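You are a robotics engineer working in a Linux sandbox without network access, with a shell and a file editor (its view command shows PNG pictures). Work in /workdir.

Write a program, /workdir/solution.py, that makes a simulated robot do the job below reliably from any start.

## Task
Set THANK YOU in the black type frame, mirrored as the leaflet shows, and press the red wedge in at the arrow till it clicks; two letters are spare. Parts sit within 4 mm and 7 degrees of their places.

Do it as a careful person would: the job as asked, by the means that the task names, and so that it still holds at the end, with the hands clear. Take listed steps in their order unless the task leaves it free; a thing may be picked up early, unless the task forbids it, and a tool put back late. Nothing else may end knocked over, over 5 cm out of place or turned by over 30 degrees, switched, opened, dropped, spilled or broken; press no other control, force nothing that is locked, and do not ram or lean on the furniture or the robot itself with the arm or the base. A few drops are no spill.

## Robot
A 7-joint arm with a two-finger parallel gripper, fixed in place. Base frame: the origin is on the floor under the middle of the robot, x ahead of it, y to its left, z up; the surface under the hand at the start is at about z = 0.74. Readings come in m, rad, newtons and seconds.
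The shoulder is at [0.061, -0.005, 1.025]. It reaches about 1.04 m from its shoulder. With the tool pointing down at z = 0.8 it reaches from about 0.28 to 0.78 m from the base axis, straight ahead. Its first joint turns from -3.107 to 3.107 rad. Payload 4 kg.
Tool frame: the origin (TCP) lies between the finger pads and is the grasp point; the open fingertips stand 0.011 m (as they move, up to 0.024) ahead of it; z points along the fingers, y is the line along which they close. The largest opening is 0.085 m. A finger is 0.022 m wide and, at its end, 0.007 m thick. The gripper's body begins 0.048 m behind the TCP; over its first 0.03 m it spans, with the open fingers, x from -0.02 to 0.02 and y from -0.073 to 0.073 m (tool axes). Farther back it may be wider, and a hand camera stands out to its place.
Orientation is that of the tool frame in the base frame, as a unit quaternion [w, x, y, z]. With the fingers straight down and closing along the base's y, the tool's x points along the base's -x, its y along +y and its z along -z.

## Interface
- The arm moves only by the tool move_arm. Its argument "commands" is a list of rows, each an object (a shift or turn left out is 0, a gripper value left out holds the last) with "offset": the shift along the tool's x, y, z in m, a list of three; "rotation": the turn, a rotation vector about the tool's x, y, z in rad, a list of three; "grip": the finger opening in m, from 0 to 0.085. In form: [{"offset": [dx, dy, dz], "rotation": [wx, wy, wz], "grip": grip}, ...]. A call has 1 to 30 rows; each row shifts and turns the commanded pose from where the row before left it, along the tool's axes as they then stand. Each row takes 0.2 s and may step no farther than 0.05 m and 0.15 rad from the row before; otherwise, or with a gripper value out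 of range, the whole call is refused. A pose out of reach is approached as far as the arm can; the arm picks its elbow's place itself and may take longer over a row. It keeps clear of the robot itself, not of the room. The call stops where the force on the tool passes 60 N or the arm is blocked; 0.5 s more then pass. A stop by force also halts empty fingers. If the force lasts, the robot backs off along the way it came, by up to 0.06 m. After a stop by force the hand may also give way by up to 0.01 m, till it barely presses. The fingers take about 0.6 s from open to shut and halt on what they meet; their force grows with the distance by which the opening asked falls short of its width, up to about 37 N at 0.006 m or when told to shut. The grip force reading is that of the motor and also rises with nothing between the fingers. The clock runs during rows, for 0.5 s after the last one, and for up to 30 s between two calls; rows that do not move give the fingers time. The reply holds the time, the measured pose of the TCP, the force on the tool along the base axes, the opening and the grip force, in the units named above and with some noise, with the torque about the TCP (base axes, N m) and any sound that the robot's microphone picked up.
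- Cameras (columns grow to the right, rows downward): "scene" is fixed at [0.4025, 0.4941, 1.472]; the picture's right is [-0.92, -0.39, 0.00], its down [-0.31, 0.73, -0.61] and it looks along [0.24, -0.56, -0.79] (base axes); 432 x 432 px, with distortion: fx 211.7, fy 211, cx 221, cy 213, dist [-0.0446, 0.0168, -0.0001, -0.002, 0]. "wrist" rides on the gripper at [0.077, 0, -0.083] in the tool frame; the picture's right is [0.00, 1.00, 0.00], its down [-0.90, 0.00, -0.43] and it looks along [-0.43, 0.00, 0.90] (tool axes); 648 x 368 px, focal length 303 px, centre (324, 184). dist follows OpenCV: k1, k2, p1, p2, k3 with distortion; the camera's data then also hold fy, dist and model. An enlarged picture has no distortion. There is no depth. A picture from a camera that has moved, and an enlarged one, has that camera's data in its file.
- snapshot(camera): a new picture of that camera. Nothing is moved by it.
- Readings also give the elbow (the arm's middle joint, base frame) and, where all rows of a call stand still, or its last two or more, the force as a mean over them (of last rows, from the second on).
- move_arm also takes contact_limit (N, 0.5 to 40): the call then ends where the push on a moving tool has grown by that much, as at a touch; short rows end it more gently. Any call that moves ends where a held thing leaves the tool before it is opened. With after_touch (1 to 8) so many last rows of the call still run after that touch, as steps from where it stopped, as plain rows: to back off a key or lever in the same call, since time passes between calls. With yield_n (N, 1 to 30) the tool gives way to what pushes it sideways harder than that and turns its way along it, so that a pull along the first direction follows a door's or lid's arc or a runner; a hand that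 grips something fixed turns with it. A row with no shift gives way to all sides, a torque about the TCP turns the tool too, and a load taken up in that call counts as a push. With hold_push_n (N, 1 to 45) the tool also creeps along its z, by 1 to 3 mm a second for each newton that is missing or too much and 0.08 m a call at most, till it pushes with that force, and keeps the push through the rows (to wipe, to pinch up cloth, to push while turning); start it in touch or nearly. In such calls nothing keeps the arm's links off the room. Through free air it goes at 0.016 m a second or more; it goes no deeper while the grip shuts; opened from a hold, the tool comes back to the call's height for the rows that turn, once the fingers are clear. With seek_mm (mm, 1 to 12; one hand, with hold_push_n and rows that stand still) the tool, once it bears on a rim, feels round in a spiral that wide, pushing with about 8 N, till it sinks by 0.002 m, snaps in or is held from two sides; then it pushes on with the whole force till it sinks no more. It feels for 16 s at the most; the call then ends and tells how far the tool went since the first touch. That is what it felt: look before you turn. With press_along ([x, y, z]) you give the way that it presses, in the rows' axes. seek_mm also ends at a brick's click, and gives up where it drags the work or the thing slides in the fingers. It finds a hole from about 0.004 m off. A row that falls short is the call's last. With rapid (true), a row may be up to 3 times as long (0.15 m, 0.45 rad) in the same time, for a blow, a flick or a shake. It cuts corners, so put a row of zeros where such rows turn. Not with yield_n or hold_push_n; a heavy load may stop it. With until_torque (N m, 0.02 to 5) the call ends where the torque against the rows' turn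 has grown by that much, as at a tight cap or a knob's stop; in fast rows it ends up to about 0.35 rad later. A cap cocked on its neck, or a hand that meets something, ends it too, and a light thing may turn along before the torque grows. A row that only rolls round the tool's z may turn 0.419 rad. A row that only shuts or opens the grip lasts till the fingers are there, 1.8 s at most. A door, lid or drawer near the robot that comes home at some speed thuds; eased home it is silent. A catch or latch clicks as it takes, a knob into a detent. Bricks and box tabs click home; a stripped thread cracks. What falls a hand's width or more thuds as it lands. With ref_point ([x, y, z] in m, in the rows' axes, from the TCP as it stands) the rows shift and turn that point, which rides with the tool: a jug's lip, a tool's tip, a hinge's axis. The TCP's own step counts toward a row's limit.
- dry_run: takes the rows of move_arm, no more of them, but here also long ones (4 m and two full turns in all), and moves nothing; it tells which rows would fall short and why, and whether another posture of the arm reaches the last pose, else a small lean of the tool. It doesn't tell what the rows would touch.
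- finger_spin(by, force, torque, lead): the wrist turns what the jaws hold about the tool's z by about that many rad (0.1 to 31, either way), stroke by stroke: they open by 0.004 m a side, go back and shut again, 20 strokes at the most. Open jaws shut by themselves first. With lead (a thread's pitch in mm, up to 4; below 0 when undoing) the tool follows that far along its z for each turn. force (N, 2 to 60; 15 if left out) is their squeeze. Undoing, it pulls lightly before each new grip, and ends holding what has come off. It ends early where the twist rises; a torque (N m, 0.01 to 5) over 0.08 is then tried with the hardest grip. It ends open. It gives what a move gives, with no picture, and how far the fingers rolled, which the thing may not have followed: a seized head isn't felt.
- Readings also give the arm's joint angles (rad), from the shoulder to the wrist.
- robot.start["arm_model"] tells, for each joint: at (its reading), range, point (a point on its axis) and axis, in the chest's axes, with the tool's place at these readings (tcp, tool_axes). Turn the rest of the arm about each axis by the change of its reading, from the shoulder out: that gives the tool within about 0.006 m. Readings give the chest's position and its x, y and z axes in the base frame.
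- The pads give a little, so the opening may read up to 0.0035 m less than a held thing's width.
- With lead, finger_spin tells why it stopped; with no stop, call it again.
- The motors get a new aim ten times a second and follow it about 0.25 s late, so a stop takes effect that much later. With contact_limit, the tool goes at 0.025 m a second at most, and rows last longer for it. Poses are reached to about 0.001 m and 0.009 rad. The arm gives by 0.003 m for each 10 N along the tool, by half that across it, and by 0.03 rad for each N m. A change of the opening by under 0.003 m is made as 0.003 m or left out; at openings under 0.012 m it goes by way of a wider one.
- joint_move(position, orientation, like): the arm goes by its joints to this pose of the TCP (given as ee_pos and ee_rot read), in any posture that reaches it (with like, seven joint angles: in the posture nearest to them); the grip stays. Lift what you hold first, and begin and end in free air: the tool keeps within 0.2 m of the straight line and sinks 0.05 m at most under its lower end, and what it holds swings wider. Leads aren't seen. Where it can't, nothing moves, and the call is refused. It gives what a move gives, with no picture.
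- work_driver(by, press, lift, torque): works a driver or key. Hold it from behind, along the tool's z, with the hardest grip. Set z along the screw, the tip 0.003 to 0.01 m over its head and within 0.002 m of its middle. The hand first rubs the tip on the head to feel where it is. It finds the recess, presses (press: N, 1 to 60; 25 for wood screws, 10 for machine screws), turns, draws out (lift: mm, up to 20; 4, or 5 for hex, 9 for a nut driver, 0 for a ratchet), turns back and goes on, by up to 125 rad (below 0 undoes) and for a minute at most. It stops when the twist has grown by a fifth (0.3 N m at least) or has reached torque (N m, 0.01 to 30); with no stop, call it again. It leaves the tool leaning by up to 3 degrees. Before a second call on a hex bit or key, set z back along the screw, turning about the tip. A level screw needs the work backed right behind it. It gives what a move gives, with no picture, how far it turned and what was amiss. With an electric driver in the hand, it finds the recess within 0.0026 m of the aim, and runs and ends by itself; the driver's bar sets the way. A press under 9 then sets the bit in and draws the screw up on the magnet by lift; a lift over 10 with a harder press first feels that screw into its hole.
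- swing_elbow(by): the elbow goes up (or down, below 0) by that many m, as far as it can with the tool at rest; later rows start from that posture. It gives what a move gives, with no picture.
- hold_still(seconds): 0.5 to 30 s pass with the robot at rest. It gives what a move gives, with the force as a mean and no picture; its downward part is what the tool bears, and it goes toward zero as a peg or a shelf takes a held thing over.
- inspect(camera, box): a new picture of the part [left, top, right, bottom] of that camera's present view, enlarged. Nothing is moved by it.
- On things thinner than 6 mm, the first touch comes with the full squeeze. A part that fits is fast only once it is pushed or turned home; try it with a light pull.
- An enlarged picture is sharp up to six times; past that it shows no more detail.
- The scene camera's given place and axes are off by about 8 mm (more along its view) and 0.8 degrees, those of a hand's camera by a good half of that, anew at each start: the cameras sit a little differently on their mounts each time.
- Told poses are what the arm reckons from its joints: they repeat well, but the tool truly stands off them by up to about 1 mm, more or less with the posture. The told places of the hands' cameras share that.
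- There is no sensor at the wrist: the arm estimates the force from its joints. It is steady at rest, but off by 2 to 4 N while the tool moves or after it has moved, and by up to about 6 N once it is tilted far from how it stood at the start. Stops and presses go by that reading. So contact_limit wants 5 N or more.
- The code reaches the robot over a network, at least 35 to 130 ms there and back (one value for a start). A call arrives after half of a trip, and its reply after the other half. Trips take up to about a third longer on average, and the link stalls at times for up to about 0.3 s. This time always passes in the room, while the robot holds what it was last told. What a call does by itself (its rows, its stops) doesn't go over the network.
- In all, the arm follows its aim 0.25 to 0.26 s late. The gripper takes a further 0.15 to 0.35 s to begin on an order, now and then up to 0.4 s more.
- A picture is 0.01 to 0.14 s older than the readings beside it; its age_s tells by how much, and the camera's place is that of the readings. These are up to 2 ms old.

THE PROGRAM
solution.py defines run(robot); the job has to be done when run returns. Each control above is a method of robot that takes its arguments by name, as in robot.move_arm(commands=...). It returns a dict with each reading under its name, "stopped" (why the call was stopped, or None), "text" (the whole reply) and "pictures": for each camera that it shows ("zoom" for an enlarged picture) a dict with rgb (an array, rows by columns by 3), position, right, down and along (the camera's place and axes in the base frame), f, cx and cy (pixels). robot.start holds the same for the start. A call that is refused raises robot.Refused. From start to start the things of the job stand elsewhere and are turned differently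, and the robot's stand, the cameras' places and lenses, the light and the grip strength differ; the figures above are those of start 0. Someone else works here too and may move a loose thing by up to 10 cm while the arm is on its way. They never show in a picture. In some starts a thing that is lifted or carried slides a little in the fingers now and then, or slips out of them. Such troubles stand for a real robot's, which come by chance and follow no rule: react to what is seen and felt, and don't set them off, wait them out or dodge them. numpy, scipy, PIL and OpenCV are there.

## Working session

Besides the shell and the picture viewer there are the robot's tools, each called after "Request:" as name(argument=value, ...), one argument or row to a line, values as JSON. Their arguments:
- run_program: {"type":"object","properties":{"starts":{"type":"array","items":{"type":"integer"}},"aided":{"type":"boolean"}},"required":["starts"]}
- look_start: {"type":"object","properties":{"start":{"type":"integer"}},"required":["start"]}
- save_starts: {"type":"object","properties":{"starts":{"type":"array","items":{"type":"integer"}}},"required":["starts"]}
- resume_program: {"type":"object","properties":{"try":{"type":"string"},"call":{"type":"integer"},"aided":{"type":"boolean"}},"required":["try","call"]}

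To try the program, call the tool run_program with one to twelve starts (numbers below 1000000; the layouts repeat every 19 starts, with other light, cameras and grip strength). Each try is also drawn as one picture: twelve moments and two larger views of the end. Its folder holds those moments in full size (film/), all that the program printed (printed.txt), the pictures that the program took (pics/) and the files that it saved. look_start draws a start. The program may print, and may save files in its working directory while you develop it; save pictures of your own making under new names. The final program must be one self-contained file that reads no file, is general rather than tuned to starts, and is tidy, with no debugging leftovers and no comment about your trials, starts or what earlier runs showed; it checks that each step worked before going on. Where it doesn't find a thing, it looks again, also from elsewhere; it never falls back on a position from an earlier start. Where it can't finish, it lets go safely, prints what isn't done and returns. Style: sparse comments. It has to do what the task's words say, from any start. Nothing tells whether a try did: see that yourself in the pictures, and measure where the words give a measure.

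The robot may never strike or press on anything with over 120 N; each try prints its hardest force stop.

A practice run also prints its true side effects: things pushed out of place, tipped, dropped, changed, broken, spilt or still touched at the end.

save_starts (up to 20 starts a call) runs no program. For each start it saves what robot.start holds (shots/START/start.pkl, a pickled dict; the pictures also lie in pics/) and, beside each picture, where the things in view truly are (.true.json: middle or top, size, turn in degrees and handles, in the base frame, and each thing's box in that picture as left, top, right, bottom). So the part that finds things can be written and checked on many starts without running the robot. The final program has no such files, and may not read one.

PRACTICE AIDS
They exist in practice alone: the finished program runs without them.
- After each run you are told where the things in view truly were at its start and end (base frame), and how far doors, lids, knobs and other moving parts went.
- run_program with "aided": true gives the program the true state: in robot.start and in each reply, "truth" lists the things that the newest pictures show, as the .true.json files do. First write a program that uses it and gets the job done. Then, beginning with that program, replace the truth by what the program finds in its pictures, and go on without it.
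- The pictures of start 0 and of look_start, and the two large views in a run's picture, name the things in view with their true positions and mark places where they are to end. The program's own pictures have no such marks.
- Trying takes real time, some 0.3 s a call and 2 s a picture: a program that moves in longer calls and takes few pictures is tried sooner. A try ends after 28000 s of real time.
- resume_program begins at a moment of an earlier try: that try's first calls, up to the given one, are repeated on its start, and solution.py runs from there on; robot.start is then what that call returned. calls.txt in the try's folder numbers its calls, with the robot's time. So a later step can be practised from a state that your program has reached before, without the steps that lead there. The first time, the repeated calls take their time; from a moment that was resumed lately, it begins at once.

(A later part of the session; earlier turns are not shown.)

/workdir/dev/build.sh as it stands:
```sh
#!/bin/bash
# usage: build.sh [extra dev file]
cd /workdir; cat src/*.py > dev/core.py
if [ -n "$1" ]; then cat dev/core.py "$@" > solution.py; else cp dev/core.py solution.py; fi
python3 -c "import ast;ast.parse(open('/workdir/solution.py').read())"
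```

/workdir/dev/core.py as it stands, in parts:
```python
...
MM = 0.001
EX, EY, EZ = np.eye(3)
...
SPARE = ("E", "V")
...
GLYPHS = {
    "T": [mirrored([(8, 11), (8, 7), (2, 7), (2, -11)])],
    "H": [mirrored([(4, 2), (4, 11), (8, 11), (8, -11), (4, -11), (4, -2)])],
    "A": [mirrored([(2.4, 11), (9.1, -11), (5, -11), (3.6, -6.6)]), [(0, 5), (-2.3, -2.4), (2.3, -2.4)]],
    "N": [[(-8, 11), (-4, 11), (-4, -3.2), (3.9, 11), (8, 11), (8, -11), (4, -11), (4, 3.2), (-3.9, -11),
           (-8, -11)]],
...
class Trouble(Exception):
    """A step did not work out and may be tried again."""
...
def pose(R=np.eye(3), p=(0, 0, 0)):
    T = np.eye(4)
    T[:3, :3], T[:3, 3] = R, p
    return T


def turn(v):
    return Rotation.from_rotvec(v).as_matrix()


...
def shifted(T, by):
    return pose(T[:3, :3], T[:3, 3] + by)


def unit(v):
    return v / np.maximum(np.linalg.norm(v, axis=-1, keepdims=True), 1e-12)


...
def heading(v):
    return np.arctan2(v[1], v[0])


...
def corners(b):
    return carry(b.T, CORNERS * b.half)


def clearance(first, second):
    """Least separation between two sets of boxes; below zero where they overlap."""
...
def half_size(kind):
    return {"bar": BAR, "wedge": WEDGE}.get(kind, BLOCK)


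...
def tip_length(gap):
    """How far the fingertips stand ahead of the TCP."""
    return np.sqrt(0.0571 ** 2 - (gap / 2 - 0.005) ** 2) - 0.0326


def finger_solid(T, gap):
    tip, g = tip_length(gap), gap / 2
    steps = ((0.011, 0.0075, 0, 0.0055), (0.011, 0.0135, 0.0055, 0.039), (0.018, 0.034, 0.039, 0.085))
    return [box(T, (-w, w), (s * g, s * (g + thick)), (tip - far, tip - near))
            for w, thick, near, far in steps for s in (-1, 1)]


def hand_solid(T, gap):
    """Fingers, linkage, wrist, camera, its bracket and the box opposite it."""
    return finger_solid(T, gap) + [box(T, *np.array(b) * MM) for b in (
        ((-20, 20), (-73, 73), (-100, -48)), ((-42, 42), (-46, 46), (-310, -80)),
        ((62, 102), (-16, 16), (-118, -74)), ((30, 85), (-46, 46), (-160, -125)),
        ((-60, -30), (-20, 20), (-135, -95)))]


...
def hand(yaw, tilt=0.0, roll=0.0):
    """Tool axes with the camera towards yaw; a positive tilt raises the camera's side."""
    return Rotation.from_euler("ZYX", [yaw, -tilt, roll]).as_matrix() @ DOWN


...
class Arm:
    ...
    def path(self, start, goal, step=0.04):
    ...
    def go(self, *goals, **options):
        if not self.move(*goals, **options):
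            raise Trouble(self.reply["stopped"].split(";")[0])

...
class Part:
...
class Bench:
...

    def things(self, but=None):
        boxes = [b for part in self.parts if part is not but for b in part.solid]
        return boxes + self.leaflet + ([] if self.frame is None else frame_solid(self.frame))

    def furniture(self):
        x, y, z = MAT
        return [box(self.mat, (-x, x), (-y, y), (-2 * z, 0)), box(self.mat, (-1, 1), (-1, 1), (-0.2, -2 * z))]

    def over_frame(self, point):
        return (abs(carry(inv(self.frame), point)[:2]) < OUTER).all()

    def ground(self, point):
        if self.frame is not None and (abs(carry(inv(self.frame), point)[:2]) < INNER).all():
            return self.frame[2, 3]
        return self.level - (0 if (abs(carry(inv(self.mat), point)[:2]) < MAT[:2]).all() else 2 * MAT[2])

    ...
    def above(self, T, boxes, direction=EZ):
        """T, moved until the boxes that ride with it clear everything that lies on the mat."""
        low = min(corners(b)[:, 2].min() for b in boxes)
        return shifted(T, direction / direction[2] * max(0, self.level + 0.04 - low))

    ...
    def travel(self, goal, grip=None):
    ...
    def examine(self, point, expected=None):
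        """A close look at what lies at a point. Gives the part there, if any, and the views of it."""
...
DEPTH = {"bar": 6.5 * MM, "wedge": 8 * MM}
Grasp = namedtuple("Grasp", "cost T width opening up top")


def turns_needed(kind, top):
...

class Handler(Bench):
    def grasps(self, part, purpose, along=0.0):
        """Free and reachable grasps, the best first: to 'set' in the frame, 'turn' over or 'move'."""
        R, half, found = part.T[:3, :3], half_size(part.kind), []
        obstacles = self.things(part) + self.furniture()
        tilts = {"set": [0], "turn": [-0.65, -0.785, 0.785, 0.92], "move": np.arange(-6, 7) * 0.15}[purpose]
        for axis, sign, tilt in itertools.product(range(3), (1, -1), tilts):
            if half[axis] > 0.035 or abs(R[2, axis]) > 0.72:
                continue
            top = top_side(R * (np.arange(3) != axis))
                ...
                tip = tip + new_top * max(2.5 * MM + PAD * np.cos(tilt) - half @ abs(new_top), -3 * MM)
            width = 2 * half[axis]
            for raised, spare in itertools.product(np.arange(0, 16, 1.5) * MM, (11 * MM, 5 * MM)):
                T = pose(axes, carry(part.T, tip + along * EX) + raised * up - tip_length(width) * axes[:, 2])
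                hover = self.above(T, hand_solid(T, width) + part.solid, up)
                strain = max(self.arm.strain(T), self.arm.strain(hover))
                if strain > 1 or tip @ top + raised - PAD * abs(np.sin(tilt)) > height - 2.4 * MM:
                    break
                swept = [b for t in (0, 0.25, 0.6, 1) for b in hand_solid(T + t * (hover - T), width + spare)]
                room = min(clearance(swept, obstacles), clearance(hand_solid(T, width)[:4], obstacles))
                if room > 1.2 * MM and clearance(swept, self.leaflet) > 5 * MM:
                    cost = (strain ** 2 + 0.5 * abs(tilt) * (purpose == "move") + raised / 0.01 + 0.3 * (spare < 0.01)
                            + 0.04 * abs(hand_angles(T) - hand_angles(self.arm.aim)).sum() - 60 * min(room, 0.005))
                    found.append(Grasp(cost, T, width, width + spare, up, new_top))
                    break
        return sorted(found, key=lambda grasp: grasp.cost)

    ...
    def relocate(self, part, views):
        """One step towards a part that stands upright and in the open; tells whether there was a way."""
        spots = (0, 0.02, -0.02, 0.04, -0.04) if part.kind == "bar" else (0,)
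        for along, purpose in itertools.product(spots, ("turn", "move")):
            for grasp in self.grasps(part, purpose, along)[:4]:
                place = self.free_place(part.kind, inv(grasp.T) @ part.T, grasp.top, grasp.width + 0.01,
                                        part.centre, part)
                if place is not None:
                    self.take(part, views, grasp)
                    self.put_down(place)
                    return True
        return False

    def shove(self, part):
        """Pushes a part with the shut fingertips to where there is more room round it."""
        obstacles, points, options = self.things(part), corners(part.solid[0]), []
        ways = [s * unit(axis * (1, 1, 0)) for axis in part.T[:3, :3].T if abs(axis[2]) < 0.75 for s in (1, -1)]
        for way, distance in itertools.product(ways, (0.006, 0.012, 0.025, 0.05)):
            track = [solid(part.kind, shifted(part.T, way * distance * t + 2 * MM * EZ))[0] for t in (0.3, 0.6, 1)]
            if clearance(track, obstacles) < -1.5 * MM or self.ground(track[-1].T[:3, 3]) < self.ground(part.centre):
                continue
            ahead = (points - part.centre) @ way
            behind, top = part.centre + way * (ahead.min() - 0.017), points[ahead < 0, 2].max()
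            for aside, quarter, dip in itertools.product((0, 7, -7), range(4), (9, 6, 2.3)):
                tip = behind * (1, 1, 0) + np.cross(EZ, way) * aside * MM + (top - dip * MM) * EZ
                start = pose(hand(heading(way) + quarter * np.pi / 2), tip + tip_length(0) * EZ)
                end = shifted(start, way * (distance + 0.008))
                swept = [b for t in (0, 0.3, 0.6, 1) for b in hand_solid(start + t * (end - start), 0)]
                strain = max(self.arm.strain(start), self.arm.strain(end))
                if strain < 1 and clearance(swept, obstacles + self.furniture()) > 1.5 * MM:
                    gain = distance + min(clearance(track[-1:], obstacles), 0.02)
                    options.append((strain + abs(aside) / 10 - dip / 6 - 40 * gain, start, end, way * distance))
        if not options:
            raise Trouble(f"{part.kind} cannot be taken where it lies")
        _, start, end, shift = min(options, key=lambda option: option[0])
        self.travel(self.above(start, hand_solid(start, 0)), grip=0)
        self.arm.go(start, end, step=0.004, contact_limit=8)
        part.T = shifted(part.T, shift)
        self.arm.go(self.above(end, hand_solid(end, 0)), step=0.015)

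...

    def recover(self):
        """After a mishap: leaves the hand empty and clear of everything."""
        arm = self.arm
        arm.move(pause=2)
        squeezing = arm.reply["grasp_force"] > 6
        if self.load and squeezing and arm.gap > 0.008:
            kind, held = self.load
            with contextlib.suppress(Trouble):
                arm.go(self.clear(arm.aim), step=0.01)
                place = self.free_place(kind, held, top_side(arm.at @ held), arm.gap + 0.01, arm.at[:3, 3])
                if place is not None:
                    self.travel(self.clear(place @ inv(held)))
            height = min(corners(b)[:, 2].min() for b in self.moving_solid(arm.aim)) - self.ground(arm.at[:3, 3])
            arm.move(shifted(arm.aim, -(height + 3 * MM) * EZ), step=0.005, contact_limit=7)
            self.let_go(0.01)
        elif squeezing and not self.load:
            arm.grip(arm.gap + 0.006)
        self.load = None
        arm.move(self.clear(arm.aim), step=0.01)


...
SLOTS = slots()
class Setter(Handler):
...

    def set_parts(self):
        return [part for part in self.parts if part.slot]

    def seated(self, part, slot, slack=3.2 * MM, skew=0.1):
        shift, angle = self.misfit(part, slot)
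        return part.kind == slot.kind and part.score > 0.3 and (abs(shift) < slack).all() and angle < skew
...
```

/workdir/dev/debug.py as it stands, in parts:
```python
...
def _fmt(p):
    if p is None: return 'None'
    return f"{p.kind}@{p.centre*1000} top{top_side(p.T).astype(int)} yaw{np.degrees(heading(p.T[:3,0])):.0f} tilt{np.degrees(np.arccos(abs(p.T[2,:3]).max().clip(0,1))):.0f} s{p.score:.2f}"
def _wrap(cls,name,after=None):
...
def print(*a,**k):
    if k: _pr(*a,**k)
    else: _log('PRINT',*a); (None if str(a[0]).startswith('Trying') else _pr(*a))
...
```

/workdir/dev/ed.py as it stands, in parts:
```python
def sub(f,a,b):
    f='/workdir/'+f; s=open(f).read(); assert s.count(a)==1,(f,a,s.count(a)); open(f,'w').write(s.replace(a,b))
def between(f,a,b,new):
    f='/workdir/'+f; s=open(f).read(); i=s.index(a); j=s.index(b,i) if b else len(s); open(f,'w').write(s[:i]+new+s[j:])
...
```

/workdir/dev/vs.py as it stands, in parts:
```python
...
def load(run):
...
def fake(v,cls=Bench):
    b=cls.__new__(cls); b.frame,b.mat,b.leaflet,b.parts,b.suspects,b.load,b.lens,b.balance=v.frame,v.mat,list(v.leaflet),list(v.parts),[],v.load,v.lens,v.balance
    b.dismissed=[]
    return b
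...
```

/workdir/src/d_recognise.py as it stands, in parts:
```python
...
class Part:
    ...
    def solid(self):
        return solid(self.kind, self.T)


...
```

```bash
cd /workdir; cat dev/debug.py dev/stress.py dev/resume.py dev/sum.sh dev/ed.py; ls runs/031_start100 runs/031_start100/film; tail -60 runs/031_start100/log.txt | cut -c1-200
```

```text
# ---- dev only
import pickle as _pk, time as _tm, traceback as _tb, os as _os
np.set_printoptions(suppress=True,linewidth=200,precision=2)
_L=open('log.txt','w'); _S={}; _views=[]; _n=[0]
def _log(*a): print(f"[{_n[0]}]",*a,file=_L,flush=True)
def _kind(n): return 'bar' if 'bar' in n else 'wedge' if 'wedge' in n else 'heart' if 'heart' in n else n.split()[1].upper() if 'letter' in n else n
def _fmt(p):
    if p is None: return 'None'
    return f"{p.kind}@{p.centre*1000} top{top_side(p.T).astype(int)} yaw{np.degrees(heading(p.T[:3,0])):.0f} tilt{np.degrees(np.arccos(abs(p.T[2,:3]).max().clip(0,1))):.0f} s{p.score:.2f}"
def _wrap(cls,name,after=None):
    f=getattr(cls,name)
    def g(self,*a,**k):
        t=_tm.process_time()
        try: r=f(self,*a,**k)
        except Exception as e:
            if not getattr(e,'_seen',0): _log('  EXC',name,repr(e)[8:60],*(((self.arm.at-self.arm.aim)[:3,3]*1000,self.arm.reply['wrist_force'],round(self.arm.gap*1000,1),self.arm.reply['grasp_force']) if hasattr(self,'arm') else ())); e._seen=1
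            raise
        s=after(self,r,*a,**k) if after else ''
        if s is not None: _log(name,s,f'({_tm.process_time()-t:.1f}s)')
        return r
    setattr(cls,name,g)
_wrap(Bench,'calibrate',lambda s,r:f"frame {s.frame[:3,3]*1000} yaw {np.degrees(heading(s.frame[:3,0])):.2f} lens {(s.lens-LENS)[:3,3]*1000} bal {s.balance}")
_wrap(Bench,'map_bench',lambda s,r,v:f"mat {s.mat[:3,3]*1000} yaw {np.degrees(heading(s.mat[:3,0])):.2f} leaf {corners(s.leaflet[0])[[0,4]].ravel()*1000}")
_wrap(Bench,'survey',lambda s,r,a:' '.join(f'{p.kind}{p.score:.2f}' for p in s.parts)+f' suspects {[(round(float(a),2),b.round(2).tolist()[:2]) for a,b in s.suspects]}')
_wrap(Bench,'examine',lambda s,r,p,k=None:f"{k and k.kind} {p.round(3)} -> {_fmt(r[0])} nv{len(r[1])}")
_wrap(Bench,'track_frame',lambda s,r,v:f"moved {r*1000:.1f} {s.frame[:2,3]*1000} {np.degrees(heading(s.frame[:3,0])):.2f}" if r>.001 else None)
_wrap(Handler,'take',lambda s,r,p,v,g:f"{_fmt(p)} ang {np.degrees(hand_angles(g.T)).round()} w{g.width*1000:.0f} o{g.opening*1000:.0f} gap{s.arm.gap*1000:.1f} strain{s.arm.strain(g.T):.2f}")
_wrap(Handler,'put_down',lambda s,r,p:_fmt(r))
_wrap(Handler,'recover'); _wrap(Setter,'push_bar'); _wrap(Setter,'press_wedge',lambda s,r,p:str(r))
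_wrap(Setter,'review',lambda s,r:' | '.join(_short(s,p) for p in s.parts if s.over_frame(p.centre)))
def _short(s,p):
    if p.slot:
        d,a=s.misfit(p,p.slot)
        if abs(d[:2]).max()<.0012 and abs(d[2])<.002 and a<.03 and p.score>.5: return p.kind[:2]
        return f"{p.kind[:2]} d({' '.join(f'{v:.1f}' for v in d*1000)}) a{np.degrees(a):.0f} s{p.score:.2f}"
    return 'STRAY '+_fmt(p)
_wrap(Bench,'feel_height',lambda s,r,p:f'{r*1000:.2f}'); _wrap(Setter,'step',lambda s,r:None); _wrap(Setter,'fill',lambda s,r,sl:None)
_cl=Handler.check_load
def _check(self):
    before=self.load[1]; _cl(self); after=self.load[1]
    if after is not before: _log('  load CHANGED',(after-before)[:3,3]*1000,np.degrees(rotvec(after@inv(before))).round(1))
Handler.check_load=_check
_j=judge
def judge(*a,**k):
    _S['judged']=_j(*a,**k); return _S['judged']
_dv=Bench.develop
def _develop(self,*a):
    v=_S['view']=_dv(self,*a); _views.append((_n[0],a[0]['rgb'],v.f,v.centre,v.tool,self.lens,a[2],self.balance,self.frame,self.mat,[tuple(b) for b in self.leaflet],[(p.kind,p.T,p.slot is not None) for p in self.parts],self.load)); return v
Bench.develop=_develop
class _R:
    def __init__(s,r): s.r=r; s.start=r.start; s.Refused=r.Refused
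    def __getattr__(s,n):
        def f(**k):
            _n[0]+=1; o=getattr(s.r,n)(**k)
            if n not in('snapshot','inspect'):
                snd=[l for l in o['text'].split('\n') if any(w in l for w in('sound','click','thud','heard'))]
                if o['stopped'] or snd: _log('  !!',n,(o['stopped'] or '')[:50],[l[-120:] for l in snd],o['ee_pos'],o['wrist_force'])
            return o
        return f
_mv=Arm.move
def _move(self,*g,**k):
    r=_mv(self,*g,**k); b=_S.get('b')
    if g and b and b.frame is not None and k.get('step',1)<=.004:
        q=carry(inv(b.frame),self.at[:3,3]+self.at[:3,2]*tip_length(self.gap))
        _log('     tip',q*1000,'err',(self.at-g[-1])[:3,3]@b.frame[:3,:3]*1000,'F',np.array(self.reply['wrist_force'])@b.frame[:3,:3])
    return r
Arm.move=_move
_in=Bench.__init__
def _init(self,r): _in(self,r); _S['b']=self
Bench.__init__=_init
_run=run
def run(robot):
    try: _run(_R(robot))
    finally:
        _pk.dump(_views,open('views.pkl','wb'))
_pr=print
def print(*a,**k):
    if k: _pr(*a,**k)
    else: _log('PRINT',*a); (None if str(a[0]).startswith('Trying') else _pr(*a))
_rp=Arm.unwind
def _unwind(self):
    g=self.aim; _log('  short by',np.array(apart(self.at,g)).round(3),'q',np.array(self.reply['joint angles']),'goal',g[:3,3],np.degrees(hand_angles(g)).round(),'at',np.degrees(hand_angles(self.at)).round(),np.array(self.posture(g)[:4])); _rp(self); _log('  unwound',np.array(self.reply['joint angles']),self.at[:3,3])
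Arm.unwind=_unwind
_wrap(Handler,'shove',lambda s,r,p:_fmt(p))
_ro=Bench.route
def _route(self,goal):
    try: return _ro(self,goal)
    except Trouble:
        _log('  NOWAY',[(X[:3,3],np.degrees(hand_angles(X)).round(),round(clearance(self.moving_solid(X),self.things())*1000)) for X in (self.arm.aim,goal)]); raise
Bench.route=_route


# ---- dev only: practise recovery by opening the fingers on the way
_rng=np.random.default_rng(); _drops=[0]; _tr=Bench.travel
def _travel(self,goal,grip=None):
    if self.load and _drops[0]<7 and _rng.random()<0.22 and not _S.get('rec'):
        arm=self.arm; path=arm.path(arm.aim,goal,0.01); t=_rng.choice([_rng.random(),1-0.5*_rng.random()**2])
        _tr(self,path[min(len(path)-1,int(t*len(path)))]); _drops[0]+=1
        g=arm.gap; _log('DROP',self.load[0],carry(inv(self.frame),arm.at[:3,3])*1000)
        arm.grip(g+0.012); arm.grip(max(0,g-0.01))
        raise Trouble('practice drop')
    _tr(self,goal,grip)
Bench.travel=_travel
_rc=Handler.recover
def _recover(self):
    _S['rec']=1
    try: _rc(self)
    finally: _S['rec']=0
Handler.recover=_recover


# ---- dev only: take the bearings from an earlier run
def _bearings(self):
    run_,n_=open('/workdir/dev/resume.txt').read().split()
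    V=_pk.load(open(f'/workdir/runs/{run_}/views.pkl','rb'))
    n,rgb,f,c,tool,lens,gap,bal,frame,mat,leaf,parts,ld=[v for v in V if v[0]<=int(n_)][-1]
    self.lens,self.balance,self.frame,self.mat,self.leaflet=lens,bal,frame,mat,[Box(*b) for b in leaf]
    self.parts=[Part(k,T,.7) for k,T,s in parts]
    self.robot.start['pictures']=self.robot.snapshot(camera='wrist')['pictures']
    self.review()
Setter.get_bearings=_bearings
#!/bin/bash
# usage: sum.sh runprefix  -> troubles per run
for d in /workdir/runs/$1_*; do echo "== $(basename $d) $(grep -o 'feel_height [0-9.]*' $d/log.txt | head -1) calls $(wc -l < $d/calls.txt)"; grep "DROP\|shove\|EXC\|PRINT [^T]\|unwound\|survey\|CHANGED\|track_frame\|thud\|short by" $d/log.txt | grep -v "^\[[0-9]\{1,2\}\] survey" | cut -c1-${2:-130} | head -${3:-14}; done
def sub(f,a,b):
    f='/workdir/'+f; s=open(f).read(); assert s.count(a)==1,(f,a,s.count(a)); open(f,'w').write(s.replace(a,b))
def between(f,a,b,new):
    f='/workdir/'+f; s=open(f).read(); i=s.index(a); j=s.index(b,i) if b else len(s); open(f,'w').write(s[:i]+new+s[j:])
A,B,C,D,E,F,G=['src/'+n+'.py' for n in 'a_geometry b_arm c_edges d_recognise e_bench f_handling g_job'.split()]
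runs/031_start100:
calls.txt
film
film.png
log.txt
pics
printed.txt
solution.py
views.pkl

runs/031_start100/film:
00_0s.png
01_52s.png
02_96s.png
03_150s.png
04_242s.png
05_378s.png
06_527s.png
07_723s.png
08_897s.png
09_1127s.png
10_1319s.png
11_1584s.png
[128] PRINT Trying again: bar cannot be taken where it lies
[130] recover  (0.0s)
[134] review K | N | A | H | T | ba | he d(-1.3 -0.0 0.1) a0 s0.70 | U | O | Y | he | STRAY bar@[ 581.59 -185.71  762.03] top[0 1 0] yaw-89 tilt0 s0.77 (4.7s)
[143] examine bar [ 0.58 -0.19  0.76] -> bar@[ 581.55 -185.03  762.03] top[0 1 0] yaw-90 tilt0 s0.80 nv3 (2.8s)
[143]   EXC shove 'bar cannot be taken where it lies') [-0.78 -0.59  0.1 ] [-0.6, 2.0, -0.4] 85.2 0.0
[143] PRINT Trying again: bar cannot be taken where it lies
[145] recover  (0.0s)
[150] review K | N | A | H | T | ba | he d(-1.2 -0.1 0.1) a0 s0.69 | U | O | Y | he | STRAY bar@[ 581.55 -185.99  762.03] top[0 1 0] yaw-89 tilt0 s0.77 (4.7s)
[159] examine bar [ 0.58 -0.19  0.76] -> bar@[ 581.53 -185.04  762.03] top[0 1 0] yaw-89 tilt0 s0.78 nv3 (5.5s)
[159]   EXC shove 'bar cannot be taken where it lies') [-0.83 -0.9   0.1 ] [-1.2, 1.5, -1.3] 85.2 0.1
[159] PRINT Trying again: bar cannot be taken where it lies
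[161] recover  (0.0s)
[166] review K | N | A | H | T | ba | he d(-1.3 -0.1 0.1) a0 s0.69 | U | O | Y | he | STRAY bar@[ 581.61 -185.9   762.03] top[0 1 0] yaw-89 tilt0 s0.77 (4.7s)
[175] examine bar [ 0.58 -0.19  0.76] -> bar@[ 581.76 -185.22  762.18] top[0 1 0] yaw-89 tilt3 s0.89 nv3 (5.4s)
[175]   EXC shove 'bar cannot be taken where it lies') [-1.59 -1.19  0.1 ] [-0.6, 2.9, -0.5] 85.2 0.0
[175] PRINT Trying again: bar cannot be taken where it lies
[177] recover  (0.0s)
[182] review K | N | A | H | T | ba | he d(-1.2 -0.0 0.1) a0 s0.70 | U | O | Y | he | STRAY bar@[ 581.45 -186.02  762.04] top[0 1 0] yaw-89 tilt0 s0.78 (4.6s)
[191] examine bar [ 0.58 -0.19  0.76] -> bar@[ 581.46 -185.08  762.04] top[0 1 0] yaw-90 tilt0 s0.76 nv3 (5.6s)
[191]   EXC shove 'bar cannot be taken where it lies') [-1.42 -1.08 -0.  ] [-1.3, 2.2, -0.8] 85.2 0.1
[191] PRINT Trying again: bar cannot be taken where it lies
[193] recover  (0.0s)
[197] review K | N | A | H | T | ba | he d(-1.2 -0.1 0.1) a0 s0.68 | U | O | Y | he | STRAY bar@[ 581.51 -185.9   762.04] top[0 1 0] yaw-89 tilt0 s0.78 (4.6s)
[206] examine bar [ 0.58 -0.19  0.76] -> bar@[ 581.51 -185.09  762.04] top[0 1 0] yaw-89 tilt0 s0.79 nv3 (5.3s)
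[206]   EXC shove 'bar cannot be taken where it lies') [-2.09 -0.9   0.29] [-0.8, 3.9, -0.1] 85.2 0.0
[206] PRINT Trying again: bar cannot be taken where it lies
[208] recover  (0.0s)
[213] review K | N | A | H | T | ba | he | U | O | Y | he | STRAY bar@[ 581.58 -185.97  762.04] top[0 1 0] yaw-89 tilt0 s0.78 (4.5s)
[222] examine bar [ 0.58 -0.19  0.76] -> bar@[ 581.62 -185.16  762.04] top[0 1 0] yaw-89 tilt0 s0.77 nv3 (5.3s)
[222]   EXC shove 'bar cannot be taken where it lies') [-1.95 -1.52  0.09] [0.3, 2.8, -2.4] 85.2 0.1
[222] PRINT Trying again: bar cannot be taken where it lies
[224] recover  (0.0s)
[228] review K | N | A | H | T | ba | he d(-1.2 -0.1 0.2) a0 s0.68 | U | O | Y | he | STRAY bar@[ 581.51 -185.82  762.04] top[0 1 0] yaw-90 tilt0 s0.78 (4.5s)
[237] examine bar [ 0.58 -0.19  0.76] -> bar@[ 581.57 -185.04  762.05] top[0 1 0] yaw-89 tilt2 s0.92 nv3 (5.1s)
[237]   EXC shove 'bar cannot be taken where it lies') [-2.29 -1.68  0.99] [-1.4, 2.9, -1.6] 85.2 0.0
[237] PRINT Trying again: bar cannot be taken where it lies
[239] recover  (0.0s)
[243] review K | N | A | H | T | ba | he d(-1.2 -0.1 0.2) a0 s0.68 | U | O | Y | he | STRAY bar@[ 581.88 -185.81  761.08] top[0 1 0] yaw-89 tilt2 s0.92 (4.4s)
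[252] examine bar [ 0.58 -0.19  0.76] -> bar@[ 581.75 -185.24  761.94] top[0 1 0] yaw-89 tilt2 s0.88 nv3 (5.2s)
[252]   EXC shove 'bar cannot be taken where it lies') [-2.67 -1.88  0.96] [-1.1, 3.8, -0.3] 85.2 0.1
[252] PRINT Trying again: bar cannot be taken where it lies
[254] recover  (0.0s)
[258] review K | N | A | H | T | ba | he d(-1.2 -0.1 0.2) a0 s0.67 | U | O | Y | he | STRAY bar@[ 581.72 -185.98  761.38] top[0 1 0] yaw-89 tilt2 s0.89 (4.6s)
[267] examine bar [ 0.58 -0.19  0.76] -> bar@[ 581.58 -185.07  762.05] top[0 1 0] yaw-89 tilt0 s0.79 nv3 (2.7s)
[267]   EXC shove 'bar cannot be taken where it lies') [-3.   -1.52  0.76] [-0.5, 3.9, -0.7] 85.2 0.1
[267] PRINT Trying again: bar cannot be taken where it lies
[269] recover  (0.0s)
[273] review K | N | A | H | T | ba | he | U | O | Y | he | STRAY bar@[ 581.4  -185.76  762.05] top[0 1 0] yaw-89 tilt0 s0.78 (4.4s)
[282] examine bar [ 0.58 -0.19  0.76] -> bar@[ 581.54 -185.17  762.02] top[0 1 0] yaw-89 tilt3 s0.90 nv3 (5.0s)
[282]   EXC shove 'bar cannot be taken where it lies') [-3.58 -1.34  0.78] [-2.0, 1.9, -1.5] 85.2 0.1
[282] PRINT Trying again: bar cannot be taken where it lies
[284] recover  (0.0s)
[289] review K | N | A | H | T | ba | he | U | O | Y | he | STRAY bar@[ 581.67 -185.77  761.1 ] top[0 1 0] yaw-89 tilt3 s0.91 (4.6s)
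[298] examine bar [ 0.58 -0.19  0.76] -> bar@[ 581.73 -185.07  761.94] top[0 1 0] yaw-89 tilt2 s0.86 nv3 (5.3s)
[298]   EXC shove 'bar cannot be taken where it lies') [-3.36 -1.32  0.24] [-1.0, 2.5, -1.8] 85.2 0.0
[298] PRINT Trying again: bar cannot be taken where it lies
[298] PRINT Stopping: no more headway
[300] recover  (0.0s)
[300] PRINT Not set: bar, wedge
[300] PRINT The wedge has not clicked in.
```

```bash
cd /workdir; head -32 runs/031_start100/log.txt | cut -c1-230; grep -n -B6 -A6 "missed" runs/030_start110/log.txt | cut -c1-200 | head -40; sed -n 14,32p runs/031_start100/calls.txt | cut -c1-200
```

```text
[7] review K | N | A | H | T | ba | he d(-1.2 -0.1 0.1) a0 s0.70 | U | O | Y | he | STRAY bar@[ 577.23 -180.27  767.54] top[0 1 0] yaw94 tilt5 s0.83 (6.8s)
[15] examine bar [ 0.58 -0.18  0.77] -> bar@[ 577.4  -180.22  767.64] top[0 1 0] yaw94 tilt5 s0.86 nv3 (1.9s)
[20]   EXC take 'the fingers missed bar') [ 0.69 -0.73  2.22] [0.6, -0.4, 3.8] 6.5 0.6
[20] PRINT Trying again: the fingers missed bar
[22] recover  (0.0s)
[26] review K | N | A | H | T | ba | he d(-1.3 0.0 0.1) a0 s0.65 | U | O | Y | he | STRAY bar@[ 581.43 -180.44  767.67] top[0 1 0] yaw-89 tilt5 s0.84 (9.0s)
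[35] examine bar [ 0.58 -0.18  0.77] -> bar@[ 581.53 -180.67  767.62] top[0 1 0] yaw-89 tilt6 s0.85 nv3 (5.9s)
[37]      tip [-66.65 -34.14  15.98] err [ 0.84 -0.01 -0.33] F [-3.2 -3.  -1.1]
[38] shove bar@[ 581.6  -186.66  767.62] top[0 1 0] yaw-89 tilt6 s0.85 (0.9s)
[43] review K | N | A | H | T | ba | he d(-1.2 -0.0 0.1) a0 s0.70 | U | O | Y | he | STRAY bar@[ 581.41 -185.76  762.03] top[0 1 0] yaw-89 tilt0 s0.76 (4.8s)
[50] examine bar [ 0.58 -0.19  0.76] -> bar@[ 581.52 -185.04  762.03] top[0 1 0] yaw-90 tilt0 s0.79 nv3 (6.0s)
[50]   EXC shove 'bar cannot be taken where it lies') [ 0.01  0.07 -0.2 ] [-0.7, 3.0, -0.1] 85.2 0.1
[50] PRINT Trying again: bar cannot be taken where it lies
[52] recover  (0.0s)
[57] review K | N | A | H | T | ba | he d(-1.2 -0.1 0.1) a0 s0.70 | U | O | Y | he | STRAY bar@[ 581.57 -185.7   762.03] top[0 1 0] yaw-89 tilt0 s0.77 (4.8s)
[66] examine bar [ 0.58 -0.19  0.76] -> bar@[ 581.75 -185.14  761.87] top[0 1 0] yaw-89 tilt3 s0.90 nv3 (5.6s)
[66]   EXC shove 'bar cannot be taken where it lies') [-0.36 -0.19 -0.1 ] [0.0, 3.8, -1.8] 85.2 0.1
[66] PRINT Trying again: bar cannot be taken where it lies
[68] recover  (0.0s)
[72] review K | N | A | H | T | ba | he d(-1.3 0.0 0.0) a0 s0.71 | U | O | Y | he | STRAY bar@[ 581.69 -185.91  762.03] top[0 1 0] yaw-89 tilt0 s0.76 (3.0s)
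[81] examine bar [ 0.58 -0.19  0.76] -> bar@[ 581.6  -185.06  762.03] top[0 1 0] yaw-90 tilt0 s0.77 nv3 (3.5s)
[81]   EXC shove 'bar cannot be taken where it lies') [-0.57 -0.28 -0.3 ] [-1.0, 0.9, -1.2] 85.2 0.0
[81] PRINT Trying again: bar cannot be taken where it lies
[83] recover  (0.0s)
[88] review K | N | A | H | T | ba | he d(-1.2 -0.0 0.1) a0 s0.71 | U | O | Y | he | STRAY bar@[ 581.54 -185.67  762.04] top[0 1 0] yaw-89 tilt0 s0.76 (4.5s)
[97] examine bar [ 0.58 -0.19  0.76] -> bar@[ 581.47 -185.16  762.03] top[0 1 0] yaw-89 tilt0 s0.81 nv3 (2.5s)
[97]   EXC shove 'bar cannot be taken where it lies') [-0.73 -0.72 -0.3 ] [-0.2, 2.4, -1.0] 85.2 0.0
[97] PRINT Trying again: bar cannot be taken where it lies
[99] recover  (0.0s)
[104] review K | N | A | H | T | ba d(0.0 1.3 0.0) a0 s0.67 | he | U | O | Y | he | STRAY bar@[ 581.66 -185.69  762.03] top[0 1 0] yaw-89 tilt0 s0.76 (4.8s)
[113] examine bar [ 0.58 -0.19  0.76] -> bar@[ 581.5  -185.19  762.03] top[0 1 0] yaw-90 tilt0 s0.79 nv3 (5.5s)
[113]   EXC shove 'bar cannot be taken where it lies') [-0.75 -0.5  -0.39] [-0.7, 1.8, 0.3] 85.2 0.0
96-[435] review STRAY N@[ 653.35 -108.31  762.72] top[0 0 1] yaw90 tilt0 s0.41 | STRAY A@[ 654.31 -133.87  761.36] top[0 0 1] yaw-90 tilt0 s0.52 | STRAY H@[ 653.87 -159.09  761.76] top[0 0 1] yaw90 ti
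97-[437] examine heart [ 0.61 -0.18  0.76] -> heart@[ 608.34 -182.69  765.19] top[0 0 1] yaw-90 tilt0 s0.89 nv1 (1.0s)
98-[445] take heart@[ 608.43 -182.78  765.19] top[0 0 1] yaw-90 tilt0 s0.89 ang [90.  9.  0.] w30 o41 gap30.0 strain0.00 (0.1s)
99-[452] put_down heart@[566.2  -14.78 759.99] top[0 0 1] yaw-90 tilt0 s0.00 (0.0s)
100-[456] review N | A | H | T | ba | he | U | O | Y | STRAY bar@[ 573.32 -134.41  763.19] top[0 0 1] yaw-90 tilt0 s0.86 | K (7.6s)
101-[462] examine bar [ 0.57 -0.13  0.76] -> bar@[ 572.37 -133.96  766.  ] top[0 1 0] yaw-90 tilt4 s0.83 nv3 (3.7s)
102:[471]   EXC take Trouble('the fingers missed bar') [ 0.61 -0.41  1.12] [-1.4, 0.2, 2.3]
103:[471] PRINT Trying again: the fingers missed bar
104-[473] recover  (0.0s)
105-[479] review N | A | H | T | ba | he | U | O | Y | K | STRAY bar@[ 573.01 -134.39  769.22] top[0 1 0] yaw-90 tilt6 s0.58 (4.7s)
106-[488] examine bar [ 0.57 -0.13  0.77] -> bar@[ 574.86 -134.13  762.96] top[0 0 1] yaw-90 tilt2 s0.81 nv3 (5.5s)
107-[497] take bar@[ 574.83 -134.36  762.98] top[0 0 1] yaw-90 tilt3 s0.81 ang [-88. -34.   3.] w14 o25 gap14.1 strain0.00 (0.3s)
108-[499]   load CHANGED [-1.41  0.04  3.3 ] [0.  0.2 0. ]
109-[504] put_down bar@[ 489.52 -164.79  756.72] top[0 0 1] yaw-90 tilt1 s0.00 (0.0s)
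14 20.5 s snapshot
15 24.5 s move_arm
16 27.4 s swing_elbow
17 27.5 s snapshot
18 29.5 s move_arm
19 29.6 s snapshot
20 36.1 s move_arm
21 36.2 s snapshot
22 38.8 s move_arm
23 38.9 s snapshot
24 41.6 s move_arm
25 41.7 s snapshot
26 43.8 s move_arm
27 43.9 s snapshot
28 46.3 s move_arm
29 46.5 s snapshot
30 52.3 s move_arm
31 54.6 s swing_elbow
32 54.7 s snapshot
```

```bash
cd /workdir; rm -rf src_bak_031; cp -r src src_bak_031; cat > /tmp/e1.py <<'EOF'
import sys; sys.path.insert(0,'/workdir/dev')
from ed import *
sub(F,'''Grasp = namedtuple("Grasp", "cost T width opening up top")
''','''Grasp = namedtuple("Grasp", "cost T width opening up top")
Shove = namedtuple("Shove", "cost start end shift force")
''')
sub(F,'''class Handler(Bench):
''','''def grip_spots(kind):
    return (0, 0.02, -0.02, 0.04, -0.04) if kind == "bar" else (0,)


class Handler(Bench):
''')
sub(F,'''        spots = (0, 0.02, -0.02, 0.04, -0.04) if part.kind == "bar" else (0,)
        for along, purpose in itertools.product(spots, ("turn", "move")):
''','''        for along, purpose in itertools.product(grip_spots(part.kind), ("turn", "move")):
''')
sub(F,'''                    found.append(Grasp(cost, T, width, width + spare, up, new_top))
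''','''                    found.append(Grasp(cost, shifted(T, -up * MM * (raised > 0)), width, width + spare, up, new_top))
''')
between(F,'    def shove(self, part):','    def recover(self):','''    def shoves(self, part):
        """Ways to slide a part with the shut fingertips, from behind or by its top; the best first."""
        obstacles, points, found = self.things(part), corners(part.solid[0]), []
        ways = [s * unit(axis * (1, 1, 0)) for axis in part.T[:3, :3].T if abs(axis[2]) < 0.75 for s in (1, -1)]
        for way, distance in itertools.product(ways, (0.006, 0.012, 0.025, 0.05)):
            track = [solid(part.kind, shifted(part.T, way * distance * t + 2 * MM * EZ))[0] for t in (0.3, 0.6, 1)]
            if clearance(track, obstacles) < -1.5 * MM or self.ground(track[-1].T[:3, 3]) < self.ground(part.centre):
                continue
            ahead, options = (points - part.centre) @ way, []
            gain = distance + min(clearance(track[-1:], obstacles), 0.02)
            touches = [(ahead.min() - 0.017, points[ahead < 0, 2].max(), dip, 0.008, 8) for dip in (9, 6, 2.3)]
            if abs(part.T[2, :3]).max() > 0.99:
                top = max(corners(b)[:, 2].max() for b in part.solid)
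                touches += [(along * MM, top, 2.2, MM, 20) for along in (0, 5, -5)]
            for touch, aside, quarter in itertools.product(touches, (0, 7, -7), range(4)):
                along, top, dip, lead, force = touch
                tip = part.centre * (1, 1, 0) + way * along + np.cross(EZ, way) * aside * MM + (top - dip * MM) * EZ
                start = pose(hand(heading(way) + quarter * np.pi / 2), tip + tip_length(0) * EZ)
                end = shifted(start, way * (distance + lead))
                swept = [b for t in (0, 0.3, 0.6, 1) for b in hand_solid(start + t * (end - start), 0)]
                strain = max(self.arm.strain(start), self.arm.strain(end))
                if strain < 1 and clearance(swept, obstacles + self.furniture()) > (1.5 * MM if force < 10 else 0):
                    cost = strain + abs(aside) / 10 - dip / 6 - 40 * gain
                    options.append(Shove(cost, start, end, way * distance, force))
            found += sorted(options, key=lambda shove: shove.cost)[:1]
        return sorted(found, key=lambda shove: shove.cost)

    def frees(self, part, shove):
        """Whether the part could be taken after this shove."""
        kept, part.T = part.T, shifted(part.T, shove.shift)
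        free = any(self.grasps(part, "move", along) for along in grip_spots(part.kind))
        part.T = kept
        return free

    def slide(self, part, shove):
        self.travel(self.above(shove.start, hand_solid(shove.start, 0)), grip=0)
        self.arm.go(shove.start, shove.end, step=0.004, contact_limit=shove.force)
        part.T = shifted(part.T, shove.shift)
        self.arm.go(self.above(shove.end, hand_solid(shove.end, 0)), step=0.015)

    def clear_away(self, part):
        part, views = self.examine(part.centre, part)
        return part is None or self.relocate(part, views)

    def prepare(self, part, views):
        """Turns or moves a part that cannot be set as it lies; if it is hemmed in, makes room first."""
        if self.relocate(part, views):
            return
        gaps = {other: clearance(other.solid, part.solid) for other in self.parts
                if other is not part and other.kind not in SPARE}
        near = [other for other in sorted(gaps, key=gaps.get) if gaps[other] < 0.02]
        if any(self.clear_away(other) for other in near if other.slot is None):
            return
        shoves = self.shoves(part)
        freeing = next((shove for shove in shoves if self.frees(part, shove)), None)
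        if freeing is None and any(other.slot for other in near):
            newest = min(self.set_parts(), key=lambda other: (other.slot.y, -other.slot.x))
            if newest.kind in GLYPHS and self.clear_away(newest):
                return
        if not shoves:
            raise Trouble(f"{part.kind} cannot be taken where it lies")
        self.slide(part, freeing or shoves[0])

''')
sub(G,'''    def set_parts(self):
        return [part for part in self.parts if part.slot]

''','')
sub(E,'''    def things(self, but=None):
''','''    def set_parts(self):
        return [part for part in self.parts if part.slot]

    def things(self, but=None):
''')
sub('dev/debug.py','''_wrap(Handler,'shove',lambda s,r,p:_fmt(p))''','''_wrap(Handler,'slide',lambda s,r,p,sh:'shove '+_fmt(p)+f' shift {sh.shift*1000} force {sh.force}')''')
EOF
python3 /tmp/e1.py; dev/build.sh dev/debug.py dev/resume.py; cat dev/vs.py; grep -n "class Part" -A22 src/d_recognise.py
```

```text
import sys,pickle,numpy as np,cv2
sys.path.insert(0,'/workdir/dev'); sys.path.insert(0,'/workdir')
from core import *
from mont import mont
np.set_printoptions(suppress=True,linewidth=200,precision=2)
def load(run):
    out={}
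    for n,rgb,f,c,tool,lens,gap,bal,frame,mat,leaf,parts,ld in pickle.load(open(f'/workdir/runs/{run}/views.pkl','rb')):
        v=View(dict(rgb=rgb,f=f,cx=c[0],cy=c[1]),tool,lens,gap,bal)
        v.n,v.frame,v.mat,v.load,v.lens,v.gap=n,frame,mat,ld,lens,gap
        v.leaflet=[Box(*b) for b in leaf]
        v.parts=[Part(k,T) for k,T,s in parts]
        out.setdefault(n,v)
    return out
def draw(v,items,s=2,blockers=(),reach=None):
    im=cv2.resize(v.rgb.astype(np.uint8)[...,::-1],None,fx=s,fy=s,interpolation=cv2.INTER_CUBIC).copy()
    for kind,T in items:
        m=match_edges(v,kind,T,(reach or 1)*MM,blockers)
        for p in v.project(m.point): cv2.circle(im,tuple(((p+.5)*s-.5).round().astype(int)),1,(0,255,255),-1)
        if reach:
            for p,st in zip(v.project(m.point+m.normal*m.miss[:,None]),m.strength): cv2.circle(im,tuple(((p+.5)*s-.5).round().astype(int)),1,(255,0,255) if st>.5 else (255,128,0),-1)
    cv2.putText(im,str(v.n),(5,20),0,.7,(0,0,255),2)
    return im
import json,glob
def fake(v,cls=Bench):
    b=cls.__new__(cls); b.frame,b.mat,b.leaflet,b.parts,b.suspects,b.load,b.lens,b.balance=v.frame,v.mat,list(v.leaflet),list(v.parts),[],v.load,v.lens,v.balance
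    b.dismissed=[]
    return b
def survey_views(V): return [v for v in V.values() if v.frame is not None][:6]
72:class Part:
73-    def __init__(self, kind, T, score=0.0):
74-        self.kind, self.T, self.score = kind, T, score
75-        self.slot = None
76-
77-    @property
78-    def centre(self):
79-        return self.T[:3, 3]
80-
81-    @property
82-    def solid(self):
83-        return solid(self.kind, self.T)
84-
85-
86-def judge(views, kind, T, blockers, **options):
87-    T, found = fit(views, kind, T, blockers, **options)
88-    return Part(kind, T, found * likeness(views, kind, T, blockers))
89-
90-
91-def apparent(views, part):
92-    """A letter whose face is turned away looks like a plain block."""
93-    return "block" if part.kind in GLYPHS and not any(faces(view, part.T) for view in views) else part.kind
94-
```

```bash
cd /workdir; cat > /tmp/e2.py <<'EOF'
import sys; sys.path.insert(0,'/workdir/dev')
from ed import *
sub(F,'"cost start end shift force"','"cost start end shift by_top"')
between(F,'            touches = [(ahead.min()','            found += sorted(options','''            touches = [(ahead.min() - 0.017, points[ahead < 0, 2].max(), dip) for dip in (9, 6, 2.3)]
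            if abs(part.T[2, :3]).max() > 0.99:
                touches += [(along * MM, max(corners(b)[:, 2].max() for b in part.solid), 0) for along in (0, 5, -5)]
            for (along, top, dip), aside, quarter in itertools.product(touches, (0, 7, -7), range(4)):
                tip = part.centre * (1, 1, 0) + way * along + np.cross(EZ, way) * aside * MM + (top - dip * MM) * EZ
                start = pose(hand(heading(way) + quarter * np.pi / 2), tip + tip_length(0) * EZ)
                end = shifted(start, way * (distance + (0.008 if dip else 0.001)))
                swept = [b for t in (0, 0.3, 0.6, 1) for b in hand_solid(start + t * (end - start), 0)]
                strain = max(self.arm.strain(start), self.arm.strain(end))
                if strain < 1 and clearance(swept, obstacles + self.furniture()) > 1.5 * MM:
                    cost = strain + abs(aside) / 10 - dip / 6 - 40 * gain
                    options.append(Shove(cost, start, end, way * distance, dip == 0))
''')
sub(F,'''        self.arm.go(shove.start, shove.end, step=0.004, contact_limit=shove.force)
''','''        press, limit = (2.5 * MM * EZ, 20) if shove.by_top else (0, 8)
        self.arm.go(shifted(shove.start, -press), shifted(shove.end, -press), step=0.004, contact_limit=limit)
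''')
sub('dev/debug.py','force {sh.force}','top {sh.by_top}')
EOF
python3 /tmp/e2.py; dev/build.sh dev/debug.py dev/resume.py
cat > dev/t_hem.py <<'EOF'
from vs import *
import time
V=load('031_start100'); v=V[max(k for k in V if k<=50)]
b=fake(v,Setter)
st=pickle.load(open('/workdir/shots/0/start.pkl','rb')) if glob.glob('/workdir/shots/0/start.pkl') else pickle.load(open(glob.glob('/workdir/shots/*/start.pkl')[0],'rb'))
class R: start=st
b.arm=Arm(R)
b.parts=[p for p in b.parts if not b.over_frame(p.centre)]
loose=list(b.parts)
def setup(n):
    b.parts=list(loose)
    for s in SLOTS[:n]:
        p=Part(s.kind,b.frame@pose(p=(s.x,s.y,half_size(s.kind)[2])),.8); p.slot=s; b.parts.append(p)
for n,y in ((11,-33.5),(11,-44),(11,-30.2),(10,-33.5),(9,-33.5),(10,-44),(9,-44),(9,-30.2),(5,13.8),(5,-44),(4,13.8),(3,13.8)):
    setup(n)
    bar=Part('bar',b.frame@pose(turn(np.pi/2*EX),(0,y*MM,7*MM)),.8); b.parts.append(bar)
    t=time.time()
    g=[a for a in grip_spots('bar') if b.grasps(bar,'move',a)]
    sh=b.shoves(bar); fr=[s for s in sh if b.frees(bar,s)]
    last=[p for p in b.parts if p.slot][-1]
    print(n,y,'grasp',g,'shoves',[((s.shift@b.frame[:3,:3]*1000).round()[:2].tolist(),s.by_top,s in fr if 0 else any(s is f for f in fr)) for s in sh],'last',last.kind,len(b.grasps(last,'move')),f'{time.time()-t:.0f}s')
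EOF
cd dev && python3 t_hem.py
```

```text
11 -33.5 grasp [] shoves [([0.0, -6.0], True, False)] last heart 8 26s
11 -44 grasp [] shoves [([-0.0, 12.0], True, False), ([-0.0, 6.0], True, False)] last heart 8 38s
11 -30.2 grasp [] shoves [([0.0, -12.0], True, False), ([0.0, -6.0], True, False)] last heart 8 37s
10 -33.5 grasp [] shoves [([0.0, -6.0], True, False)] last Y 8 26s
9 -33.5 grasp [] shoves [([0.0, -6.0], True, False)] last O 8 25s
10 -44 grasp [] shoves [([-0.0, 12.0], True, True), ([-0.0, 6.0], True, False)] last Y 8 35s
9 -44 grasp [] shoves [([-0.0, 12.0], True, True), ([-0.0, 6.0], True, False)] last O 8 29s
9 -30.2 grasp [0.02, 0.04] shoves [([0.0, -12.0], True, False), ([0.0, -6.0], True, False)] last O 8 34s
5 13.8 grasp [] shoves [([0.0, -50.0], True, False), ([0.0, -25.0], True, True), ([0.0, -12.0], True, False), ([0.0, -6.0], True, False)] last T 8 36s
5 -44 grasp [] shoves [([-0.0, 50.0], True, False), ([-0.0, 25.0], True, True), ([-0.0, 12.0], True, True), ([-0.0, 6.0], True, False)] last T 8 29s
4 13.8 grasp [0.04] shoves [([0.0, -50.0], True, False), ([0.0, -25.0], True, True), ([0.0, -12.0], True, True), ([0.0, -6.0], True, True)] last H 8 31s
3 13.8 grasp [0.02, 0.04] shoves [([0.0, -50.0], True, False), ([0.0, -25.0], True, True), ([0.0, -12.0], True, True), ([0.0, -6.0], True, True)] last A 10 22s
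```

```bash
cd /workdir; cat > /tmp/e3.py <<'EOF'
import sys; sys.path.insert(0,'/workdir/dev')
from ed import *
sub(F,'''                swept = [b for t in (0, 0.25, 0.6, 1) for b in hand_solid(T + t * (hover - T), width + spare)]
                room = min(clearance(swept, obstacles), clearance(hand_solid(T, width)[:4], obstacles))
''','''                fingers = finger_solid(T, width)[:4] + finger_solid(T, width + spare)[:4]
                if clearance(fingers, obstacles) < 1.2 * MM:
                    continue
                swept = [b for t in (0, 0.25, 0.6, 1) for b in hand_solid(T + t * (hover - T), width + spare)]
                room = clearance(fingers + swept, obstacles)
''')
sub(F,'(0.006, 0.012, 0.025, 0.05)):','(0.003, 0.006, 0.012, 0.025, 0.05)):')
EOF
python3 /tmp/e3.py; dev/build.sh dev/debug.py dev/resume.py; cd dev && python3 t_hem.py; echo "030_start100 481" > resume.txt
```

```text
11 -33.5 grasp [] shoves [([0.0, -6.0], True, False), ([0.0, -3.0], True, False), ([-0.0, 3.0], True, False)] last heart 8 13s
11 -44 grasp [] shoves [([-0.0, 12.0], True, False), ([-0.0, 6.0], True, False), ([-0.0, 3.0], True, False)] last heart 8 13s
11 -30.2 grasp [] shoves [([0.0, -12.0], True, False), ([0.0, -6.0], True, False), ([0.0, -3.0], True, False)] last heart 8 13s
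10 -33.5 grasp [] shoves [([0.0, -6.0], True, False), ([0.0, -3.0], True, False), ([-0.0, 3.0], True, True)] last Y 8 12s
9 -33.5 grasp [] shoves [([0.0, -6.0], True, False), ([0.0, -3.0], True, False), ([-0.0, 3.0], True, True)] last O 8 11s
10 -44 grasp [] shoves [([-0.0, 12.0], True, True), ([-0.0, 6.0], True, False), ([-0.0, 3.0], True, False)] last Y 8 12s
9 -44 grasp [] shoves [([-0.0, 12.0], True, True), ([-0.0, 6.0], True, False), ([-0.0, 3.0], True, False)] last O 8 11s
9 -30.2 grasp [0.02, 0.04] shoves [([0.0, -12.0], True, False), ([0.0, -6.0], True, False), ([0.0, -3.0], True, False)] last O 8 12s
5 13.8 grasp [] shoves [([0.0, -50.0], True, False), ([0.0, -25.0], True, True), ([0.0, -12.0], True, False), ([0.0, -6.0], True, False), ([0.0, -3.0], True, False)] last T 8 14s
5 -44 grasp [] shoves [([-0.0, 50.0], True, False), ([-0.0, 25.0], True, True), ([-0.0, 12.0], True, True), ([-0.0, 6.0], True, False), ([-0.0, 3.0], True, False)] last T 8 12s
4 13.8 grasp [0.04] shoves [([0.0, -50.0], True, False), ([0.0, -25.0], True, True), ([0.0, -12.0], True, True), ([0.0, -6.0], True, True), ([0.0, -3.0], True, True)] last H 8 12s
3 13.8 grasp [0.02, 0.04] shoves [([0.0, -50.0], True, False), ([0.0, -25.0], True, True), ([0.0, -12.0], True, True), ([0.0, -6.0], True, True), ([0.0, -3.0], True, True)] last A 10 9s
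```

Request:
resume_program(
  try="030_start100",
  call=481,
)

```text
start 100: the program ran to its end; ended at 1153 s after 196 calls; force stops 0; side effects: none; picture: runs/032_start100/film.png
truly, at the start (base frame, m): letter t type block middle [0.737, -0.368, 0.762], turned 177.0 degrees; letter h type block middle [0.758, -0.107, 0.762], turned 159.0 degrees; letter a type block middle [0.613, -0.541, 0.762], turned -40.0 degrees; letter n type block middle [0.617, 0.127, 0.762], turned 136.0 degrees; letter k type block middle [0.738, 0.024, 0.762], turned 52.0 degrees; heart type block middle [0.694, -0.071, 0.762], turned -11.0 degrees; letter y type block middle [0.585, 0.017, 0.762], turned 54.0 degrees; letter o type block middle [0.708, -0.513, 0.762], turned 60.0 degrees; letter u type block middle [0.73, 0.078, 0.762], turned 131.0 degrees; heart type block middle [0.741, -0.033, 0.762], turned 58.0 degrees; spacing bar middle [0.436, -0.075, 0.755], turned -127.0 degrees; spacing bar middle [0.434, -0.295, 0.754], turned 60.0 degrees; red locking wedge middle [0.543, -0.043, 0.757], turned 16.0 degrees; black type frame middle [0.615, -0.185, 0.758], turned -90.0 degrees; green project board middle [0.615, -0.185, 0.745], turned -90.0 degrees
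truly, at the end (base frame, m): letter t type block middle [0.652, -0.232, 0.767], turned -90.0 degrees; letter h type block middle [0.652, -0.208, 0.767], turned -90.0 degrees; letter a type block middle [0.652, -0.184, 0.767], turned -90.0 degrees; letter n type block middle [0.652, -0.16, 0.767], turned 90.0 degrees; letter k type block middle [0.652, -0.136, 0.767], turned -90.0 degrees; heart type block middle [0.608, -0.136, 0.767], turned -90.0 degrees; letter y type block middle [0.608, -0.208, 0.767], turned -90.0 degrees; letter o type block middle [0.608, -0.184, 0.767], turned -90.0 degrees; letter u type block middle [0.608, -0.16, 0.767], turned -90.0 degrees; heart type block middle [0.608, -0.232, 0.767], turned -90.0 degrees; spacing bar middle [0.586, -0.184, 0.763], turned -90.0 degrees; spacing bar middle [0.63, -0.185, 0.763], turned 90.0 degrees; red locking wedge middle [0.571, -0.185, 0.766], turned 90.0 degrees; black type frame middle [0.615, -0.185, 0.758], turned -90.0 degrees; green project board middle [0.615, -0.185, 0.745], turned -90.0 degrees; letter v type block middle [0.68, -0.33, 0.762], turned -85.0 degrees
THANK YOU is set and the wedge has clicked in.
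```

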